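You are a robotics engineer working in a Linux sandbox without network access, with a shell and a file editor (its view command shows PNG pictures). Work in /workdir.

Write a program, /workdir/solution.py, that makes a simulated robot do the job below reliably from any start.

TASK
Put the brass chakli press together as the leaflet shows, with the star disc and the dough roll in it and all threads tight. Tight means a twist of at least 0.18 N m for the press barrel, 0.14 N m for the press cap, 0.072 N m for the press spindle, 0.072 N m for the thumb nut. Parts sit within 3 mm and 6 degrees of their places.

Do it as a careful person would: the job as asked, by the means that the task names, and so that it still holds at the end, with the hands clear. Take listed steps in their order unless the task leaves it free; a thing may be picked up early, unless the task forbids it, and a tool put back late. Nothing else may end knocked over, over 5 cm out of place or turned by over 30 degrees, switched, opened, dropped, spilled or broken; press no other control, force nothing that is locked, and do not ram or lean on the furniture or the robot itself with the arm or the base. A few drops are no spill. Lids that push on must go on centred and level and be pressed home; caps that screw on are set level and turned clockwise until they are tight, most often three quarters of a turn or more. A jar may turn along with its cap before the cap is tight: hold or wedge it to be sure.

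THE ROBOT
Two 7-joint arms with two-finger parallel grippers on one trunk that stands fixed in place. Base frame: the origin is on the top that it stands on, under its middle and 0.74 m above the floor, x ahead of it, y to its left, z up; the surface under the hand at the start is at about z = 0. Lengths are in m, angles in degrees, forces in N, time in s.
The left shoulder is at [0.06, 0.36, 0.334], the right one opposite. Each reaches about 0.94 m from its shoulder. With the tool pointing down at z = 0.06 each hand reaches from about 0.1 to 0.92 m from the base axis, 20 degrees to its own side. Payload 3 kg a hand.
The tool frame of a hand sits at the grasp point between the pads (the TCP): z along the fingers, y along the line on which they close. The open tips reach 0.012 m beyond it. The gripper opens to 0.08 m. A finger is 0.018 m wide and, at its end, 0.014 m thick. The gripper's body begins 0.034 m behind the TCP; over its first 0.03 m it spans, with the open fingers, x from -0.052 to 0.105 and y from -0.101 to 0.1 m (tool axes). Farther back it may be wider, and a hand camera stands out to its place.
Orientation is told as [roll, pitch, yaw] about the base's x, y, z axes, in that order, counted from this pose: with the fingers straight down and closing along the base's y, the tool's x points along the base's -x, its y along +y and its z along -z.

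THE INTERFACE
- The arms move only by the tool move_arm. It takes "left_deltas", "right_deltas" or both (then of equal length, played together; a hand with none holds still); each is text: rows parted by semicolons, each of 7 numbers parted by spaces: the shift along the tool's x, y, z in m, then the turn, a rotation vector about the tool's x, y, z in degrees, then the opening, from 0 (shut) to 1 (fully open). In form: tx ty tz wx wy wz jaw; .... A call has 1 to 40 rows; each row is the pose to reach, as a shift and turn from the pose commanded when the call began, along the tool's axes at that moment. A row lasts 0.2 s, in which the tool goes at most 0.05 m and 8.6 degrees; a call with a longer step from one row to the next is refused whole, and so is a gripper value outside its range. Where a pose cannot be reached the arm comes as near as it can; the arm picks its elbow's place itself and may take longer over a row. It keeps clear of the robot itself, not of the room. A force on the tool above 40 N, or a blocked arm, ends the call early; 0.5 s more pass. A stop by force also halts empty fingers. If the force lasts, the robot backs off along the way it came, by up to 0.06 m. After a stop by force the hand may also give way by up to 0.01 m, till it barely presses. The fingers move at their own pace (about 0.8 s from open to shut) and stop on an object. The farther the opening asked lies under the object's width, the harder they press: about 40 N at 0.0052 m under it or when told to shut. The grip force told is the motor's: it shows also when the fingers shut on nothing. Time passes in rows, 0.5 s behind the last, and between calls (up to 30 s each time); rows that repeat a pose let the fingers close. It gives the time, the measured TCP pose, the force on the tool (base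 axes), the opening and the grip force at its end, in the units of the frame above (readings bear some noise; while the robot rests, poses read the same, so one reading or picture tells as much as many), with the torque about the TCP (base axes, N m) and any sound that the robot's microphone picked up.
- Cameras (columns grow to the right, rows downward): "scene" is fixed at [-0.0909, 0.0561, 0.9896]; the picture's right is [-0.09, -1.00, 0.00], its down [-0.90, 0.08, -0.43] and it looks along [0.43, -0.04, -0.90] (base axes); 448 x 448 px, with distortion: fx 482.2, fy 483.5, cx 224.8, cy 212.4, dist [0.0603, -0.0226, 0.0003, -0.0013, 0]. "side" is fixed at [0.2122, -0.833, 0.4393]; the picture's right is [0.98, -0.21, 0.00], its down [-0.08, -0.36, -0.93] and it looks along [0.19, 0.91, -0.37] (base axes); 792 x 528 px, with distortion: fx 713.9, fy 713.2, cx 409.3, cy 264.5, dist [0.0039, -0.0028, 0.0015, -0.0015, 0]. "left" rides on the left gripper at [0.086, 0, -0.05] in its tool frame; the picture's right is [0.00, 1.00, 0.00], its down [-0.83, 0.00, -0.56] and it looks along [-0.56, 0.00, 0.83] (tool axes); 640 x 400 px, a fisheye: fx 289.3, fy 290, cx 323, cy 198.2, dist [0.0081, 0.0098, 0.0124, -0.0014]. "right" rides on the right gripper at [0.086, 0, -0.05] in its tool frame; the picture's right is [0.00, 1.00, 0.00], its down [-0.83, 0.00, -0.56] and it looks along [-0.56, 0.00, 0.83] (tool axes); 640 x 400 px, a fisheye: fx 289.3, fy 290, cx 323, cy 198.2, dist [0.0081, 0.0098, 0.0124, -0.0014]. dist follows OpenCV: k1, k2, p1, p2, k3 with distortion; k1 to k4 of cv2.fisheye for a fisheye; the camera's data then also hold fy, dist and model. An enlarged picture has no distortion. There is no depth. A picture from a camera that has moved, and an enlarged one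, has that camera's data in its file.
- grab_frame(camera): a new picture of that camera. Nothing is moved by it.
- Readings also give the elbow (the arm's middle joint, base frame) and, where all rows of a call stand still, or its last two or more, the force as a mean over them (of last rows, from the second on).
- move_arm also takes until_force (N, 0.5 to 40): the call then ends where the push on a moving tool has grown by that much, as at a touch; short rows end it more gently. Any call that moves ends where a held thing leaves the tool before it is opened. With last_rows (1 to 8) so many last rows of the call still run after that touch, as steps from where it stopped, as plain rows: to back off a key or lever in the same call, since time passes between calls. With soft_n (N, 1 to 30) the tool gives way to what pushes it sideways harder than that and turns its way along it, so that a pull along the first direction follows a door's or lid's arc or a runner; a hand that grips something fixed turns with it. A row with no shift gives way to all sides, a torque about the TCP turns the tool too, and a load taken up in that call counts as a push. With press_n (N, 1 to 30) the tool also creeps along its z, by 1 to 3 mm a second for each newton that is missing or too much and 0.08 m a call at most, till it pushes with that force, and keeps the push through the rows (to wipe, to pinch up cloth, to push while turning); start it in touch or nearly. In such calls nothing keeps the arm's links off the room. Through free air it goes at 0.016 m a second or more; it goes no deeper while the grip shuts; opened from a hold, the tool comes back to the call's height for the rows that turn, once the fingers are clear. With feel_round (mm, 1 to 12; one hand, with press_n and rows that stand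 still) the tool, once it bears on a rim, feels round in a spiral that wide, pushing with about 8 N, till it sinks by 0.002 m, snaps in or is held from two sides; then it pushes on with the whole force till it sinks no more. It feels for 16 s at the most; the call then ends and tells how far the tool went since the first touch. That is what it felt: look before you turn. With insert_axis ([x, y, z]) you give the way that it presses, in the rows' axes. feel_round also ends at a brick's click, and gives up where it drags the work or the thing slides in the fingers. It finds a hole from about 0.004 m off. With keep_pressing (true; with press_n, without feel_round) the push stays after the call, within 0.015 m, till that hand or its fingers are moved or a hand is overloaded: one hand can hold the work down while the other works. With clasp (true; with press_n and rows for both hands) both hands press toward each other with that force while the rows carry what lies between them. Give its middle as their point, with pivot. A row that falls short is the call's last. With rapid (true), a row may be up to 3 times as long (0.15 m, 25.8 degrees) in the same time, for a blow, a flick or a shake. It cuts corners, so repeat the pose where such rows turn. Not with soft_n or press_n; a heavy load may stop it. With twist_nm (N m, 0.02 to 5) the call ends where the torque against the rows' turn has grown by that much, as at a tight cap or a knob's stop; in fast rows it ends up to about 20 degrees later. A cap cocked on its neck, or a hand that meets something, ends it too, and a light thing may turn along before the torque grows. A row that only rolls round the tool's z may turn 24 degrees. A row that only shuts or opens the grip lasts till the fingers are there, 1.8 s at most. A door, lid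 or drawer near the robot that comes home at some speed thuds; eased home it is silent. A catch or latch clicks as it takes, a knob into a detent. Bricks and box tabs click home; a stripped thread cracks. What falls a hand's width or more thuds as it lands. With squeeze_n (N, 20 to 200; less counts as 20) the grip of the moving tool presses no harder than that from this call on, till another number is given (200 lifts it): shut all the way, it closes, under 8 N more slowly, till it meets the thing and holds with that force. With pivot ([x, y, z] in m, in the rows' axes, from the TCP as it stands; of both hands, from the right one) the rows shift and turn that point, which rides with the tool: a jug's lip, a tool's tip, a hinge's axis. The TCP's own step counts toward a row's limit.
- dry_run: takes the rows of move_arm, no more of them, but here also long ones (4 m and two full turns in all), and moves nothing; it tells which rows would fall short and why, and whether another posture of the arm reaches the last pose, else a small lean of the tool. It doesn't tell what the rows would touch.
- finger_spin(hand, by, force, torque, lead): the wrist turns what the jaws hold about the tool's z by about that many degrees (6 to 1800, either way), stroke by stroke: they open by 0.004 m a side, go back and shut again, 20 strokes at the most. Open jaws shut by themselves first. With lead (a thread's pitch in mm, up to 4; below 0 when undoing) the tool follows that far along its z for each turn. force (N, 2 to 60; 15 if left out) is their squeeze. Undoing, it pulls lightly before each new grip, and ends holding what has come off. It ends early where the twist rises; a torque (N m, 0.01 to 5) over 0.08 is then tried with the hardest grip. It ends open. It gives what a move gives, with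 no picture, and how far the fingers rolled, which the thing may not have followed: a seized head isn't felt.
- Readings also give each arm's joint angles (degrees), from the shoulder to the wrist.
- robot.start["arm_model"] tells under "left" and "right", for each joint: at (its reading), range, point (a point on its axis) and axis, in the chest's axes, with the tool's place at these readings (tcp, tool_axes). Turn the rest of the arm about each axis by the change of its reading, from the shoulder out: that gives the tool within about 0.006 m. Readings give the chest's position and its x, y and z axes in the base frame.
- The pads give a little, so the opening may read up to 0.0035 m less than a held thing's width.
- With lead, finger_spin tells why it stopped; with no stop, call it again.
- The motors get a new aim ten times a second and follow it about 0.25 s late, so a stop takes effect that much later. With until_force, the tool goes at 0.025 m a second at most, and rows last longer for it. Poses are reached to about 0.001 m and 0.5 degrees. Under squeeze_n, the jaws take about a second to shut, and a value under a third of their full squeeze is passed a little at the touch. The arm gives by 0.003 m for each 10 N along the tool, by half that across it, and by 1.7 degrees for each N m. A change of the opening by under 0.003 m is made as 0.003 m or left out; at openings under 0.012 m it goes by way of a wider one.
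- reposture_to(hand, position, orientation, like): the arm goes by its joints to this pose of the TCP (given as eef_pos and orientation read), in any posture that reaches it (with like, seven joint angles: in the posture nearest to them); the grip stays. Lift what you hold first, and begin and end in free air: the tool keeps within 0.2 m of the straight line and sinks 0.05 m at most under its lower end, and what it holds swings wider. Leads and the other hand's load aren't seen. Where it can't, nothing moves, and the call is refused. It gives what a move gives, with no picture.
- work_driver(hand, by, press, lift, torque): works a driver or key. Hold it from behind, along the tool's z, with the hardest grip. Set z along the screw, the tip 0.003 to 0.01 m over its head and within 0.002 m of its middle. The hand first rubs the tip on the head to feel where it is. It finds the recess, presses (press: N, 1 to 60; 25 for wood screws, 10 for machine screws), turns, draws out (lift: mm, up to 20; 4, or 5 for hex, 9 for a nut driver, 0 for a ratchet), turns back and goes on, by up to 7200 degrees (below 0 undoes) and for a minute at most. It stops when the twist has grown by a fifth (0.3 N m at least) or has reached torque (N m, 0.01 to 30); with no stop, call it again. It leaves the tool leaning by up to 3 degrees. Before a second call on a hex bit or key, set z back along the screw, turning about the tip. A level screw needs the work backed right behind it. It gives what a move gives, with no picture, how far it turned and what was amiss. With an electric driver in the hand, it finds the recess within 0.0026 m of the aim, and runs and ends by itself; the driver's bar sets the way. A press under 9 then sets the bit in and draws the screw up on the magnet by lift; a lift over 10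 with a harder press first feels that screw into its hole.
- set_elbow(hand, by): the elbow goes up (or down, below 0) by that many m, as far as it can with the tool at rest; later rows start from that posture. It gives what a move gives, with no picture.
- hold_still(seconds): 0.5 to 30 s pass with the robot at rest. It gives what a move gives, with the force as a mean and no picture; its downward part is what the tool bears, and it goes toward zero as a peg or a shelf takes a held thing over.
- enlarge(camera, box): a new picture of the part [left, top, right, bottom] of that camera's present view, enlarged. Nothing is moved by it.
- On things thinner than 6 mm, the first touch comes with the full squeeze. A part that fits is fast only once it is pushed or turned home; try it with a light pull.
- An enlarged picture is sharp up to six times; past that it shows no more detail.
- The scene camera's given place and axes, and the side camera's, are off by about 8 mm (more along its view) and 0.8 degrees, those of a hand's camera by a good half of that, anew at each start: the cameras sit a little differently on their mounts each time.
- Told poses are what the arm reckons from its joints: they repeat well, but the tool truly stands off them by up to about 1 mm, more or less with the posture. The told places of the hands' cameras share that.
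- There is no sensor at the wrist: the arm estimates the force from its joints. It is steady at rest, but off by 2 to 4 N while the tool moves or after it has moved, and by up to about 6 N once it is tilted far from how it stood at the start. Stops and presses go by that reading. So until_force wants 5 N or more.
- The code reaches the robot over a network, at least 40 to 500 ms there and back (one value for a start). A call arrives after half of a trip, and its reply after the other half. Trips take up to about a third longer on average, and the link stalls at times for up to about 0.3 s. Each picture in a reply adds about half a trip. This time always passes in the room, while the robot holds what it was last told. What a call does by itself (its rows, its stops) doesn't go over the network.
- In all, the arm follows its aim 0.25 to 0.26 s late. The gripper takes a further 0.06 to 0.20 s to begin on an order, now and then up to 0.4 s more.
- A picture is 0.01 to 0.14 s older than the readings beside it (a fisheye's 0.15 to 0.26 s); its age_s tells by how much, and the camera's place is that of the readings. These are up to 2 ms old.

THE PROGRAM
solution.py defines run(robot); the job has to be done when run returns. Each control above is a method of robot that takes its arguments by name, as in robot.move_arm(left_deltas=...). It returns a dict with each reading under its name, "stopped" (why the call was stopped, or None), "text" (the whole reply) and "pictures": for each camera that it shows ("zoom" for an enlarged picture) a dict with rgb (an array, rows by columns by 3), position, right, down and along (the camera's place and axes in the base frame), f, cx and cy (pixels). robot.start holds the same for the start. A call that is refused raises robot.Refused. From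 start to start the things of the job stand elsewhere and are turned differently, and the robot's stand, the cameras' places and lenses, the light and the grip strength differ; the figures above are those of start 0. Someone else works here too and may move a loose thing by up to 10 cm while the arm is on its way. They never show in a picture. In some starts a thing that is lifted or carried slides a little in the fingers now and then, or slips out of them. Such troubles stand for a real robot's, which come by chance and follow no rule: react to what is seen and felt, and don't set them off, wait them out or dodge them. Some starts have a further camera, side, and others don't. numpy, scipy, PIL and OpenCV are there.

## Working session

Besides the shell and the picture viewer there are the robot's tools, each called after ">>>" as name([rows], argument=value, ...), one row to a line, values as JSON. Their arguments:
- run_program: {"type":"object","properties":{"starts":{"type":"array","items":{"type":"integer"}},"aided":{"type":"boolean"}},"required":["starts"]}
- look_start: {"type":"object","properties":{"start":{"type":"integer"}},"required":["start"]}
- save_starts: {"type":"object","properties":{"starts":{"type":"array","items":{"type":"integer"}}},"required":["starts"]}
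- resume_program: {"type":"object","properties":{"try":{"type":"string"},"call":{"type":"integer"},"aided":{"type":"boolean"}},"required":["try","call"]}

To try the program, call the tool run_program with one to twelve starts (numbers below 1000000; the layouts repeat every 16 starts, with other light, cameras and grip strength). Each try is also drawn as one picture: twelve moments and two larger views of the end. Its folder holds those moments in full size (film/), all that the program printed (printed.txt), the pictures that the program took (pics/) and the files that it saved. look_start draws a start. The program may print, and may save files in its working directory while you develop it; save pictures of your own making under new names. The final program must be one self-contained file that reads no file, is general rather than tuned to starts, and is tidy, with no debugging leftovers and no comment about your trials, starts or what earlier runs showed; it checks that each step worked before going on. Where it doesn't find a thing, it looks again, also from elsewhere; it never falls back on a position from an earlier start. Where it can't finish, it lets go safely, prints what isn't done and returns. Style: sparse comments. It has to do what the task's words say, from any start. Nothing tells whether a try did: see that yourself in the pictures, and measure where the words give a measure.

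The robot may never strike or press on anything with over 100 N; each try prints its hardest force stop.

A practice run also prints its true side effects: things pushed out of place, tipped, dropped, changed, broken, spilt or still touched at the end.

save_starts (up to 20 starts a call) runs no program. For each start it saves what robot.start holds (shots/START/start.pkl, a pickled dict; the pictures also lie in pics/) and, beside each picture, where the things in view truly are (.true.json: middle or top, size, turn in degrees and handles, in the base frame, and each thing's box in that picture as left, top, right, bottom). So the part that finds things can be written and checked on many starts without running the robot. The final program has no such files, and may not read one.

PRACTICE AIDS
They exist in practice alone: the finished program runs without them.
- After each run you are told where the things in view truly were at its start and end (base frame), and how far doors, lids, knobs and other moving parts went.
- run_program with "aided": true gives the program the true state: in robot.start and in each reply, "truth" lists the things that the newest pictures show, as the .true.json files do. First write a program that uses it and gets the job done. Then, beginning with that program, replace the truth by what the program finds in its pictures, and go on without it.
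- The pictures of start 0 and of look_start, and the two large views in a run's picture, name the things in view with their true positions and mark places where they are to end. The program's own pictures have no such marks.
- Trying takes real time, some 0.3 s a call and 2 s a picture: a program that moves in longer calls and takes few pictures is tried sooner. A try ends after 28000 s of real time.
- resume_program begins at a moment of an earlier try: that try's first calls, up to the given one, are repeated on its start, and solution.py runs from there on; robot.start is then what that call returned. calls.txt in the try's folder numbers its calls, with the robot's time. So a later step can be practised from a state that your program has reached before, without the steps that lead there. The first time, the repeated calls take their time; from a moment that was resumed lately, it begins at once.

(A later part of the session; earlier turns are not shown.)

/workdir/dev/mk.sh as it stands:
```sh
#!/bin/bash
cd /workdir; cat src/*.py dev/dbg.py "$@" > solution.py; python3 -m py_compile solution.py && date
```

```bash
cd /workdir && cat src/c_hand.py && cat dev/dbg.py && cat dev/full.py
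```

```text
LENS = pose((0.086, 0, -0.05), np.column_stack([EY, unit((-0.8275, 0, -0.5615)), unit((-0.5615, 0, 0.8275))]))
FULL_GAP = 0.08
PARKED = np.array([20.0, -45.0, 0.0, 105.0, 0.0, 120.0, -45.0])


@dataclass
class View:
    """An undistorted picture with the tool's pose; the hand knows how its camera sits."""
    rgb: np.ndarray
    f: float
    centre: np.ndarray
    hand: "Hand"
    tool: np.ndarray
    gap: float
    shades: np.ndarray
    others: list = field(default_factory=list)
    maps: dict = field(default_factory=dict)

    @property
    def camera(self):
        return self.tool @ LENS @ self.hand.mount

    def project(self, points, camera=None):
        local = apply(inverse(self.camera if camera is None else camera), points)
        return self.centre + self.f * local[..., :2] / np.maximum(local[..., 2:], 1e-4)

    def inside(self, pixels, border=0):
        size = np.array(self.rgb.shape[1::-1])
        return np.all((pixels >= border) & (pixels <= size - 1 - border), axis=-1)

    def from_tool(self):
        back = inverse(self.tool)
        return replace(self, tool=np.eye(4), shades=self.shades[:0], others=[t.moved(back) for t in self.others])


class Hand:
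    """One arm with its gripper and camera. All hands share the newest readings."""

    def __init__(self, robot, name, readings):
        self.robot, self.name, self.readings = robot, name, readings
        start = robot.start
        chest = pose(start["chest position"], np.array(start["chest axes"]).T)
        self.arm = Kinematics(start["arm_model"][name], chest)
        self.lens = {key: start["pictures"][name][key] for key in ("f", "cx", "cy")}
        self.picture_size = np.array(start["pictures"][name]["rgb"].shape[1::-1])
        self.side = np.sign(self.arm.shoulder[1])
        self.mount = np.eye(4)
        self.colours = None
        self.opening = min(FULL_GAP, self.gap)
        self.load = None
        self.pick = None
        self.sunk = 0.0
        self.other = None

    def read(self, key):
        return np.array(self.readings[f"{self.name}_{key}"], float)

    @property
    def tool(self):
        axes = Rotation.from_euler("xyz", self.read("orientation"), degrees=True).as_matrix()
        return pose(self.read("eef_pos"), axes @ TOOL_DOWN)

    @property
    def joints(self):
        return self.read("joint angles")

    @property
    def winding(self):
        """How far the wrist is rolled clockwise from the middle of its range."""
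        return (self.joints[6] - self.arm.easy[6]) * self.arm.roll_sign

    def wound(self, winding):
        return np.append(self.joints[:6], self.arm.easy[6] + winding * self.arm.roll_sign)

    @property
    def yaw(self):
        return heading(self.tool @ pose(axes=TOOL_DOWN))

    @property
    def held(self):
        return self.load.moved(self.tool)

    @property
    def gap(self):
        return float(self.read("finger_gap"))

    @property
    def roll_torque(self):
        return float(self.read("wrist_torque") @ self.tool[:3, 2])

    def call(self, control, **arguments):
        try:
            reply = getattr(self.robot, control)(**arguments)
        except self.robot.Refused as refusal:
            raise Refusal(f"{control} was refused: {refusal}") from refusal
        if "time" in reply:
            self.readings.update(reply)
        empty = self.gap < 0.004 or self.read("grip_force") < 1 or "left the tool" in (reply.get("stopped") or "")
        if self.load and empty:
            name, self.load = self.load.shape.name, None
            raise Trouble(f"the {name} slipped out of the hand")
        return reply

    def text(self, steps):
        rows = [(*t[:3, 3], *np.degrees(rotvec(t[:3, :3])), self.opening / FULL_GAP) for t in steps]
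        return {f"{self.name}_deltas": "; ".join(" ".join(f"{v:.5f}" for v in row) for row in rows)}

    def rows(self, steps, **options):
        """Runs steps given in the tool's own frame; tells why they were stopped, if they were."""
        return self.call("move_arm", **self.text(steps), **options)["stopped"]

    def step(self, change, pace=0.025, spin=7.0, **options):
        degrees = np.degrees(norm(rotvec(change[:3, :3])))
        count = int(np.clip(np.ceil(max(norm(change[:3, 3]) / pace, degrees / spin)), 1, 40))
        return self.rows([blend(np.eye(4), change, k / count) for k in range(1, count + 1)], **options)

    def move(self, goal, **options):
        return self.step(inverse(self.tool) @ goal, **options)

    def creep(self, goal, force=8.0):
        """Goes straight to the goal, mending its course on the way; tells whether a touch stopped it."""
        for short, pace in ((9 * MM, 5 * MM), (3 * MM, 2 * MM), (0.0, 1.5 * MM)):
            way = goal[:3, 3] - self.tool[:3, 3]
            if short == 0 or norm(way) > short + 2 * MM:
                if self.move(pose(-short * unit(way)) @ goal, pace=pace, spin=2.0, until_force=force):
                    return True
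        return False

    def roll(self, degrees, spin=20.0):
        count = int(np.clip(np.ceil(abs(degrees) / spin), 1, 40))
        return self.rows([turn(EZ, degrees * k / count) for k in range(1, count + 1)])

    def strain(self, steps, push):
        """Runs steps under a push along the tool, giving way sideways so that nothing is tipped."""
        self.sunk = push * 0.4 * MM
        stopped = self.rows(steps, press_n=push, soft_n=2)
        if stopped:
            raise Trouble(f"the {self.name} hand was stopped: {stopped}")

    def rest(self, seconds=0.5):
        self.call("hold_still", seconds=seconds)

    def jaws(self, opening):
        self.opening = float(np.clip(opening, 0, FULL_GAP))
        self.rows([np.eye(4)])

    def grasp(self, width):
        self.jaws(0.0)
        if self.gap > width:
            self.rest()
        if abs(self.gap - width + 0.001) > 0.004:
            raise Trouble(f"the {self.name} hand missed its grip")

    def hug(self, width):
        """Closes on something soft till it presses with a few newtons."""
        for under in (5.5, 8.6, 11.7):
            self.jaws(width - under * MM)
            self.rest()
            if self.read("grip_force") > 2.7:
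                return
        raise Trouble(f"the {self.name} hand missed its grip")

    def release(self, spare):
        """Opens the jaws; after a push the arm's aim lies too deep, so it is drawn back as well."""
        self.load = None
        self.jaws(self.gap + spare)
        if self.sunk:
            self.rows([shift(z=-self.sunk - 1 * MM)])
            self.sunk = 0.0

    def repose(self, joints, splits=2):
        """Goes straight by the joints, in halves where the tool would swing wide or the whole is refused."""
        tools = self.arm.forward(np.linspace(self.joints, joints, 21))
        places, goal = tools[:, :3, 3], tools[-1]
        astray = norm(places - np.linspace(places[0], places[-1], 21)).max()
        if astray < 0.16 and places[:, 2].min() > places[[0, -1], 2].min() - 0.035:
            angles = Rotation.from_matrix(goal[:3, :3] @ TOOL_DOWN).as_euler("xyz", degrees=True)
            try:
                stopped = self.call("reposture_to", hand=self.name, position=goal[:3, 3].tolist(),
                                    orientation=angles.tolist(), like=np.asarray(joints).tolist())["stopped"]
            except Refusal:
                if not splits:
                    raise
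                splits -= 1
            else:
                if stopped:
                    raise Trouble(f"the {self.name} arm was stopped: {stopped}")
                return
        self.repose((self.joints + joints) / 2, splits)
        self.repose(joints, splits)

    def look(self, points, margin, others=()):
        """Takes an enlarged picture of some points and a margin round them."""
        local = apply(inverse(self.tool @ LENS @ self.mount), np.atleast_2d(points))
        pixels = self.lens["f"] * np.arctan2(norm(local[:, :2]), local[:, 2])[:, None] * unit(local[:, :2])
        extra = self.lens["f"] * np.arctan2(margin, norm(local))[:, None]
        low, high = (pixels - extra).min(axis=0), (pixels + extra).max(axis=0)
        middle = (low + high) / 2 + (self.lens["cx"], self.lens["cy"])
        half = np.clip((high - low).max() / 2, 45, self.picture_size[1] / 2)
        middle = np.clip(middle, half, self.picture_size - half)
        box = [int(v) for v in (*(middle - half), *(middle + half))]
        shot = self.call("enlarge", camera=self.name, box=box)["pictures"]["zoom"]
        shades = np.vstack([hand.bulk(hand.joints) for hand in (self, self.other)])
        others = [*others, self.held] if self.load else list(others)
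        return View(shot["rgb"], shot["f"], np.array([shot["cx"], shot["cy"]]), self, self.tool, self.gap, shades, others)

    def bulk(self, joints):
        return np.vstack([np.column_stack([self.arm.balls(joints)[0], self.arm.radii]), self.arm.column])


# ---- development helpers (not part of the final program)
import pickle, time, os, sys
np.set_printoptions(precision=4, suppress=True, linewidth=220)
TRUTH = {}
CALLS = [0]
VIEWS = [0]
_call = Hand.call
def _logged(self, control, **a):
    CALLS[0] += 1
    try:
        r = _call(self, control, **a)
    except Trouble as e:
        log('   #%d %s REFUSED %s like %s now %s' % (CALLS[0], control, e, np.round(a.get('like', 0)), state(self))); raise
    for t in r.get('truth', []): TRUTH[t['name']] = t
    if control not in ('enlarge', 'dry_run'):
        opts = {k: v for k, v in a.items() if not k.endswith('deltas') and k not in ('hand', 'position', 'orientation', 'like')}
        last = [v.split('; ') for k, v in a.items() if k.endswith('deltas')]
        last = '%d rows to %s' % (len(last[0]), ' '.join('%g' % round(float(x), 4 if i < 3 else 2) for i, x in enumerate(last[0][-1].split()))) if last else ''
        log('   #%d %s %s %s -> %s' % (CALLS[0], control, last, opts or '', state(self, r)), quiet=True)
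    elif control == 'dry_run':
        log('   #%d dry_run %s' % (CALLS[0], r['text']), quiet=True)
    return r
Hand.call = _logged
_STD = ('eef_pos', 'orientation', 'contact_force', 'wrist_torque', 'finger_gap', 'grip_force', 'joint angles', 'elbow', 'mean force')
def state(h, r=None):
    L = h.readings; n = h.name
    extra = {k: v for k, v in (r or {}).items() if not k.endswith(_STD) and not k.startswith('chest') and 'joints allow' not in k and k not in ('time', 'text', 'truth', 'pictures', 'stopped')}
    extra = {k: str(v)[:150] for k, v in extra.items() if not k.startswith(('head pan', 'stopped', 'stops so', 'taken'))}
    return '%s t%.1f p%s o%s F%s Tz%.2f gap%.4f g%.1f q%s %s %s' % (n[0], L['time'], L[n+'_eef_pos'], L[n+'_orientation'], L[n+'_contact_force'], h.roll_torque, h.gap, L[n+'_grip_force'], [round(a) for a in L[n+'_joint angles']], ('STOP ' + L['stopped'].replace('the commanded pose', 'cmd')[8:120]) if L['stopped'] else '', extra or '')
def log(*a, quiet=True):
    with open('log.txt', 'a') as f: print(*a, file=f)
    if not quiet: print(*a)
_look = Hand.look
def _saved_look(self, *a, **k):
    v = _look(self, *a, **k); VIEWS[0] += 1; v.number = VIEWS[0]
    pickle.dump(dict(rgb=cv2.imencode('.png', v.rgb)[1], f=v.f, centre=v.centre, hand=self.name, mount=self.mount, tool=v.tool, gap=v.gap, shades=v.shades, others=[(t.shape.name, t.where) for t in v.others], colours=self.colours, joints=self.joints, truth=dict(TRUTH), call=CALLS[0]), open('v%03d.pkl' % VIEWS[0], 'wb'))
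    log('   #%d view %d' % (CALLS[0], VIEWS[0]))
    return v
Hand.look = _saved_look
def truth(name):
    return [t for n, t in TRUTH.items() if name in n and 'board' not in n and 'leaflet' not in n][0]
def make_hands(robot):
    for t in robot.start.get('truth', []): TRUTH[t['name']] = t
    readings = dict(robot.start)
    L, R = Hand(robot, 'left', readings), Hand(robot, 'right', readings)
    L.other, R.other = R, L
    return L, R
def best_q(h, T):
    q, s = h.arm.postures([T]); i = s[0].argmin()
    return q[0, i] if np.isfinite(s[0, i]) else None
SHAPES = {s.name: s for s in (RING, DISC, SPARE, BARREL, DOUGH, PISTON, CAP, SPINDLE, CRANK, NUT, BOARD, HOLDER, PEDESTAL, LEAFLET)}
def desc(t):
    return '%-10s foot %s lean %.1f axis %s head %.1f q %.2f' % (t.shape.name, np.round(t.where[:3, 3]*1000, 1), lean(t.where), np.round(t.where[:3, 2], 3), heading(t.where), t.quality)
def _pack(t): return None if t is None else (t.shape.name, t.where.copy(), t.quality)
def _unpack(p): return None if p is None else Thing(SHAPES[p[0]], p[1], p[2])
def checkpoint(job, name):
    job.hands[0].rest(); r = job.room
    d = dict(call=CALLS[0], views=VIEWS[0], busy=job.busy and job.busy.name, leaflet=_pack(r.leaflet), truth=dict(TRUTH),
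             lists={k: [_pack(t) for t in getattr(r, k)] for k in ('boards', 'stands', 'things', 'press')},
             extra={k: v for k, v in vars(job).items() if k not in ('hands', 'room', 'busy')},
             hands=[dict(mount=h.mount, colours=h.colours, opening=h.opening, load=_pack(h.load), arm=vars(h.arm), lens=h.lens, picture_size=h.picture_size, side=h.side) for h in job.hands])
    pickle.dump(d, open('state_%s.pkl' % name, 'wb')); log('CHECKPOINT', name, 'call', CALLS[0], 't', job.hands[0].readings['time'])
def restore(robot, run, name):
    d = pickle.load(open('/workdir/runs/%s/state_%s.pkl' % (run, name), 'rb'))
    job = Builder.__new__(Builder); readings = dict(robot.start); job.hands = []
    for n, hd in zip(HANDS, d['hands']):
        h = Hand.__new__(Hand); vars(h).update(hd); h.sunk = 0.0; h.pick = None; h.robot, h.name, h.readings, h.load = robot, n, readings, _unpack(hd['load'])
        arm = Kinematics.__new__(Kinematics); vars(arm).update(hd['arm']); arm.link_of, arm.centres, arm.radii = arm._link_balls(); h.arm = arm; job.hands.append(h)
    job.hands[0].other, job.hands[1].other = job.hands[::-1]
    job.room = Room(job.hands); job.room.leaflet = _unpack(d['leaflet']); vars(job).update(d['extra'])
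    for k, v in d['lists'].items(): setattr(job.room, k, [_unpack(p) for p in v])
    job.busy = job.hands[HANDS.index(d['busy'])]; CALLS[0], VIEWS[0] = d['call'], d['views']; TRUTH.update(d['truth'])
    return job
def _trace(cls, name):
    f = getattr(cls, name)
    def g(self, *a, **k):
        t0 = time.process_time(); log('>> %s %s' % (name, ' '.join(getattr(getattr(x, 'shape', None), 'name', '') or getattr(x, 'name', '') for x in a)))
        try: r = f(self, *a, **k)
        except Trouble as e: log('<< %s TROUBLE %s' % (name, e)); raise
        out = [x for x in (r if isinstance(r, tuple) else (r,)) if isinstance(x, (Thing, Pick))]
        if name == 'measure_load': out = [a[0].load]
        if name == 'take_stock': out = self.room.things
        log('<< %s %.1fs %s' % (name, time.process_time()-t0, ('\n      ' if len(out) > 2 else ' | ').join(desc(x) if isinstance(x, Thing) else 'pick %s cost %.1f around %d slant %d open %.0f' % (x.hand.name, x.cost, x.grip.around, x.grip.slant, x.opening*1000) for x in out)))
        return r
    setattr(cls, name, g)
for _c in (Scout, Porter, Builder):
    for _n in [n for n, f in vars(_c).items() if callable(f) and n not in ('__init__', 'known', 'note', 'forget', 'holding', 'press_top', 'place_press', 'views_from', 'close_views', 'axis', 'foot', 'work_points', 'lower')]: _trace(_c, _n)
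_fit = fit
def fit(thing, views, *a, **k):
    r = _fit(thing, views, *a, **k)
    if sys._getframe(1).f_code.co_name not in ('refit', 'find_furniture', 'locate_press', '<genexpr>', '<listcomp>'): log('      fit(%s) %s' % (sys._getframe(1).f_code.co_name, desc(r)))
    return r
def tell(h, *names):
    h.call('grab_frame', camera='scene') if 0 else h.look(h.tool[:3, 3] - (0, 0, 0.03), 0.07)
    for n in names:
        t = truth(n); log('  truth', {k: v for k, v in t.items() if k not in ('size', 'box')}, quiet=False)
def truths():
    out = []
    for n, t in TRUTH.items():
        if 'board' in n or 'leaflet' in n or 'tilt' not in t: continue
        out.append('%s %s t%s z%s' % (n.replace('press ', ''), [round(1000*x) for x in t['centre'][:2]], t['tilt'], [round(1000*x) for x in t['foot_top_z']]))
    return ' | '.join(out)
_complete, _begin, _recover = Builder.complete, Builder.begin, Builder.recover
def complete(self, step):
    _complete(self, step); checkpoint(self, step.shape.name.split()[0]); log('TRUTH', truths())
def begin(self):
    _begin(self); checkpoint(self, 'known'); log('TRUTH', truths())
def recover(self, step):
    log('TRUTH', truths()); return _recover(self, step)
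Builder.complete, Builder.begin, Builder.recover = complete, begin, recover
def resume(robot, run, name):
    builder = restore(robot, run, name)
    try:
        for step in STEPS[len(builder.room.press) - 1:]: builder.complete(step)
        print('The press is together')
    except Trouble as trouble: print('Stopped', trouble)
    builder.finish()
```

```bash
cd /workdir && cat src/d_shapes.py && cat src/a_geom.py
```

```text
# ---------------------------------------------------------------- the things

def lathe(*profile, x=0.0, sides=60):
    """A convex turned piece from (radius, height) pairs in mm."""
    a = np.linspace(0, 2 * np.pi, sides, endpoint=False)
    rings = [np.column_stack([x + r * np.cos(a), r * np.sin(a), np.full(sides, z)]) for r, z in profile]
    return np.vstack(rings) * MM, True


def slab(corners, low, high, rounding=0.0):
    a = np.linspace(0, 2 * np.pi, 24 if rounding else 1, endpoint=False)
    rim = (np.array(corners)[:, None] + rounding * np.column_stack([np.cos(a), np.sin(a)])).reshape(-1, 2)
    rim = cv2.convexHull(rim.astype(np.float32))[:, 0]
    return np.vstack([np.column_stack([rim, np.full(len(rim), z)]) for z in (low, high)]) * MM, False


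def oblong(x, y):
    return [(x, y), (-x, y), (-x, -y), (x, -y)]


class Shape:
    """A union of convex pieces. Its origin is the middle of its foot and z is its axis.

    With bright, only so many of the pieces have a colour whose edge can be told.
    """

    def __init__(self, name, pieces, middle, bore=(), tint="brass", turned=True, members=(), bright=None):
        self.name, self.tint, self.turned, self.solids = name, tint, turned, pieces
        self.members, self.bright = (self, *members), bright
        self.pieces = [points for points, _ in pieces]
        self.bore = [points for points, _ in bore]
        self.points = np.vstack(self.pieces)
        self.middle = np.array(middle) * MM
        self.height = self.points[:, 2].max()
        self.reach = norm(self.points - self.middle).max()
        self.blocks = [((p.max(0) + p.min(0)) / 2, (p.max(0) - p.min(0)) / 2, is_round) for p, is_round in pieces]

    def distance(self, points, pieces=None):
        nearest = np.inf
        for centre, half, is_round in self.blocks[:pieces]:
            d = np.abs(points - centre)
            if is_round:
                d, half = np.stack([np.hypot(d[..., 0], d[..., 1]), d[..., 2]], axis=-1), half[1:]
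            d = d - half
            nearest = np.minimum(nearest, norm(np.maximum(d, 0)) + np.minimum(d.max(axis=-1), 0))
        return nearest

    def rests(self):
        """The poses in which it lies still on the plane z = 0, with its middle over the origin."""
        found = []
        tilts = np.arange(0.0, 360.0, 1.0)
        heights = np.array([-apply(turn(EX, t), self.points - self.middle)[:, 2].min() for t in tilts])
        for k, tilt in enumerate(tilts):
            around = heights[np.arange(k - 8, k + 9) % len(tilts)]
            if heights[k] <= around.min() and min(around[0], around[-1]) > heights[k] + 0.05 * MM:
                if tilt <= 180 or not self.turned:
                    found.append(shift(z=heights[k]) @ turn(EX, tilt) @ pose(-self.middle))
        return found


RING = Shape("ring", [lathe((28.4, 0), (29, 0.6), (29, 13.4), (28.4, 14))], (0, 0, 6),
             bore=[lathe((19, 0)), lathe((19, 3)), lathe((25.5, 13.5))])
RING_FACE = Shape("ring", [lathe((29, 13.4), (28.4, 14))], (0, 0, 6), bore=[lathe((19, 3))], tint="lit",
                  members=[RING])
DISC = Shape("star disc", [lathe((24, 0), (24, 2))], (0, 0, 1))
FULL_RING = Shape("ring", RING.solids, (0, 0, 6), members=[RING, DISC])
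SPARE = Shape("spare disc", DISC.solids, (0, 0, 1))
BARREL = Shape("barrel", [lathe((24.6, 0), (25, 8), (25, 82), (24.6, 90))], (0, 0, 45))
BORE = 22 * MM
DOUGH = Shape("dough roll", [lathe((17.5, 0), (19.5, 2.6), (20.4, 25), (19.5, 47.3), (17.8, 49.6))],
              (0, 0, 25), tint="dough")
PISTON = Shape("piston", [lathe((21.5, 0), (21.5, 2.4), (7, 4)), lathe((7, 4), (7, 31.5), (6, 32.5), sides=36)],
               (0, 0, 8.5))
CAP = Shape("cap", [lathe((29, 0), (29, 11.5), (27.5, 13)), lathe((11, 13), (11, 27), sides=36)], (0, 0, 11))
SPINDLE_HEAD = [lathe((9, 70), (9, 82), sides=36), lathe((4.96, 82), (4.96, 94), sides=24),
                lathe((3, 94), (3, 101), (2, 102.5), sides=24)]
SPINDLE = Shape("spindle", [lathe((4.9, 0), (4.9, 70), sides=24), *SPINDLE_HEAD], (0, 0, 56))
KNOB_PIECE = lathe((6, 8), (8.3, 13.5), (9, 37), (8.3, 40.5), (6, 43), x=60, sides=36)
CRANK = Shape("crank", [slab([(x, side * y) for side in (-1, 1) for x, y in ((-5, 6.4), (11, 6), (62, 2.4))], 0, 8, 5),
                        lathe((9.9, 8), (9.9, 11.2), (9.1, 12), sides=36), KNOB_PIECE], (28, 0, 7),
              turned=False, bright=2)
KNOB = Shape("knob", [KNOB_PIECE], (60, 0, 25), members=[CRANK])
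NUT = Shape("thumb nut", [lathe((8, 0), (8, 4.2), sides=36), lathe((11.5, 4.2), (11.5, 12.8), (8.9, 17), sides=36)],
            (0, 0, 9.5))

BOARD = Shape("board", [slab(oblong(100, 95), 0, 8, 15)], (0, 0, 4), tint="white", turned=False)
HOLDER = Shape("holder", [lathe((17, 0), (15, 36))], (0, 0, 18), tint="white")
PEDESTAL = Shape("pedestal", [lathe((14, 0), (14, 14))], (0, 0, 7), tint="white")
LEAFLET = Shape("leaflet", [(np.array([(x, y, z) for y in (-0.21, 0.21)
                                       for x, z in ((0, 0), (0.193, 0), (0.19, 0.265))]), False)],
                (96, 0, 0), tint="white", turned=False)
LEAFLET_SLOPE = unit((-0.265, 0, 0.187))


def stack(parts):
    """One shape for parts that stand on a common axis, given with the heights of their feet."""
    solids = [(points + (0, 0, height), is_round) for shape, height in parts
              for points, is_round in shape.solids[:shape.bright]]
    top = max(points[:, 2].max() for points, _ in solids)
    shapes = [shape for shape, _ in parts]
    return Shape("press", solids, (0, 0, top / 2 / MM), turned=CRANK not in shapes, members=[*shapes, DISC, DOUGH, PISTON])


@dataclass(eq=False)
class Thing:
    shape: Shape
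    where: np.ndarray
    quality: float = 0.0

    @property
    def middle(self):
        return apply(self.where, self.shape.middle)

    @property
    def points(self):
        return apply(self.where, self.shape.points)

    @property
    def top(self):
        return self.points[:, 2].max()

    def moved(self, change):
        return replace(self, where=change @ self.where)

    def spun(self, degrees):
        return replace(self, where=self.where @ turn(EZ, degrees))

    def turned(self, axis, degrees):
        return self.moved(pose(self.middle) @ turn(axis, degrees) @ pose(-self.middle))

    def distance(self, points):
        local = apply(inverse(self.where), points)
        d = self.shape.distance(local)
        return np.maximum(d, local @ LEAFLET_SLOPE) if self.shape is LEAFLET else d
"""Puts the brass chakli press together with two arms and their wrist cameras."""
import contextlib
from dataclasses import dataclass, field, replace

import cv2
import numpy as np
from scipy.sparse.csgraph import dijkstra
from scipy.spatial.transform import Rotation

MM = 0.001
EX, EY, EZ = np.eye(3)
HANDS = ("left", "right")
TOOL_DOWN = np.diag([-1.0, 1.0, -1.0])


class Trouble(Exception):
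    """A step went wrong in a way that a new look and a new attempt may mend."""


class Refusal(Trouble):
    """The robot did not take a call."""


# ---------------------------------------------------------------- geometry

def unit(v):
    v = np.asarray(v, float)
    return v / np.maximum(np.linalg.norm(v, axis=-1, keepdims=True), 1e-12)


def norm(v):
    return np.linalg.norm(v, axis=-1)


def pose(position=(0, 0, 0), axes=np.eye(3)):
    t = np.eye(4)
    t[:3, :3], t[:3, 3] = axes, position
    return t


def turn(axis, degrees):
    return pose(axes=Rotation.from_rotvec(unit(axis) * np.radians(degrees)).as_matrix())


def shift(x=0.0, y=0.0, z=0.0):
    return pose((x, y, z))


def twist(six):
    return pose(six[:3], Rotation.from_rotvec(six[3:]).as_matrix())


def inverse(t):
    return pose(-t[:3, :3].T @ t[:3, 3], t[:3, :3].T)


def apply(t, points):
    return np.asarray(points) @ t[:3, :3].T + t[:3, 3]


def angle(a, b):
    return np.degrees(np.arccos(np.clip(np.sum(unit(a) * unit(b), axis=-1), -1, 1)))


def rotvec(axes):
    return Rotation.from_matrix(axes).as_rotvec()


def frame(position, z, x_hint=EX):
    z = unit(z)
    y = np.cross(z, x_hint)
    y = unit(y if norm(y) > 1e-3 else np.cross(z, EY + 0.3 * EZ))
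    return pose(position, np.column_stack([np.cross(y, z), y, z]))


def blend(a, b, share):
    axes = a[:3, :3] @ Rotation.from_rotvec(share * rotvec(a[:3, :3].T @ b[:3, :3])).as_matrix()
    return pose(a[:3, 3] + share * (b[:3, 3] - a[:3, 3]), axes)


def pointing_down(position, yaw):
    return pose(position) @ turn(EZ, yaw) @ pose(axes=TOOL_DOWN)


def heading(t):
    return np.degrees(np.arctan2(t[1, 0], t[0, 0]))


def lean(t):
    return angle(t[:3, 2], EZ)


def ring_of(count, radius, z=0.0):
    a = np.linspace(0, 2 * np.pi, count, endpoint=False)
    return np.column_stack([radius * np.cos(a), radius * np.sin(a), np.full(count, z)])


def wrap(degrees, period=360.0):
    return (degrees + period / 2) % period - period / 2
```

```bash
cd /workdir && echo roll > dev/var.txt && dev/mk.sh dev/x64.py && ls runs | tail -5
```

```text
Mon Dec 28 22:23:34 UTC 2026
036_start3
036_start4
036_start9
037_start3
038_start3
```

>>> resume_program(try="036_start3", call=405, aided=true)

```text
start 3: the program ran to its end; ended at 716 s after 51 calls; force stops 0; side effects: press spindle is still touched; picture: runs/039_start3/film.png
truly, at the start (base frame, m): press ring middle [0.285, 0.03, 0.007], turned -90.0 degrees; star disc middle [0.365, 0.254, 0.023], turned -90.0 degrees; dough roll middle [0.232, 0.316, 0.033], turned -101.0 degrees; press piston middle [0.304, 0.284, 0.025], turned -5.0 degrees; press crank middle [0.252, -0.252, 0.03], turned -11.0 degrees; press barrel middle [0.353, -0.091, 0.033], turned 124.0 degrees; press cap middle [0.211, -0.161, 0.022], turned 145.0 degrees; press spindle middle [0.366, -0.251, 0.059], turned 87.0 degrees; thumb nut middle [0.241, -0.314, 0.011], turned -4.0 degrees; chakli press leaflet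 middle [0.563, 0.098, 0.133], turned -95.0 degrees; sieve disc middle [0.365, 0.184, 0.023], turned -90.0 degrees; white disc board middle [0.305, 0.254, 0.011], turned -90.0 degrees; ribbon disc middle [0.366, 0.324, 0.023], turned -90.0 degrees; white crank board middle [0.315, -0.183, 0.022], turned -93.0 degrees
truly, at the end (base frame, m): press ring middle [0.284, 0.026, 0.007], turned -120.0 degrees; press crank middle [0.252, -0.252, 0.03], turned -11.0 degrees; press barrel middle [0.284, 0.026, 0.05], turned 149.0 degrees; press cap middle [0.284, 0.026, 0.099], turned 87.0 degrees; press spindle middle [0.284, 0.026, 0.137], turned -24.0 degrees; thumb nut middle [0.241, -0.314, 0.011], turned -4.0 degrees; sieve disc middle [0.365, 0.184, 0.023], turned -90.0 degrees; white crank board middle [0.315, -0.183, 0.022], turned -93.0 degrees; white disc board middle [0.305, 0.254, 0.011], turned -90.0 degrees; chakli press leaflet middle [0.563, 0.098, 0.133], turned -95.0 degrees; ribbon disc middle [0.366, 0.324, 0.023], turned -90.0 degrees
first z183.8 o[ -0.6   1.2 131.8] Tz-0.23| cap yaw 127 t0 z[85, 112] c[285, 27, 98]|spindle yaw -34 t0 z[105, 207] c[285, 27, 156]
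free z184.8 o[ -0.5   1.2 131.8] Tz-0.23| cap yaw 127 t0 z[85, 112] c[285, 27, 99]|spindle yaw -34 t0 z[105, 207] c[285, 27, 156]
480 z181.5 o[  0.    0.1 132.4] Tz-0.11| cap yaw 127 t0 z[85, 112] c[285, 27, 99]|spindle yaw 86 t0 z[101, 204] c[285, 27, 153]
720 z177.8 o[ -0.2  -0.4 136.4] Tz-0.08| cap yaw 127 t0 z[85, 112] c[285, 27, 99]|spindle yaw -152 t0 z[98, 200] c[285, 27, 149]
960 z174.1 o[  0.2   0.2 138.2] Tz-0.23| cap yaw 126 t0 z[85, 112] c[285, 27, 99]|spindle yaw -29 t0 z[95, 197] c[285, 27, 146]
1200 z170.8 o[  0.2   0.2 139.4] Tz-0.10| cap yaw 126 t0 z[85, 112] c[285, 27, 99]|spindle yaw 92 t0 z[91, 194] c[285, 27, 143]
1440 z167.2 o[ -0.1   0.1 140.5] Tz-0.07| cap yaw 126 t0 z[85, 112] c[285, 27, 99]|spindle yaw -146 t0 z[88, 191] c[285, 27, 139]
1500 z165.7 o[  0.   -0.2 -39.6] Tz-0.00| cap yaw 126 t0 z[85, 112] c[285, 27, 98]|spindle yaw 154 t0 z[87, 190] c[285, 26, 138]
1560 z164.6 o[  0.1  -0.2 -99.7] Tz-0.23| cap yaw 126 t0 z[85, 112] c[285, 27, 98]|spindle yaw 94 t0 z[86, 189] c[285, 27, 138]
1620 z162.6 o[   0.1   -0.2 -159.6] Tz-0.26| cap yaw 126 t0 z[85, 112] c[285, 27, 98]|spindle yaw 36 t0 z[86, 188] c[285, 27, 137]
1680 z161.8 o[  0.    0.2 140.5] Tz-0.17| cap yaw 87 t0 z[85, 112] c[284, 26, 98]|spindle yaw -24 t0 z[85, 188] c[284, 26, 137]
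```

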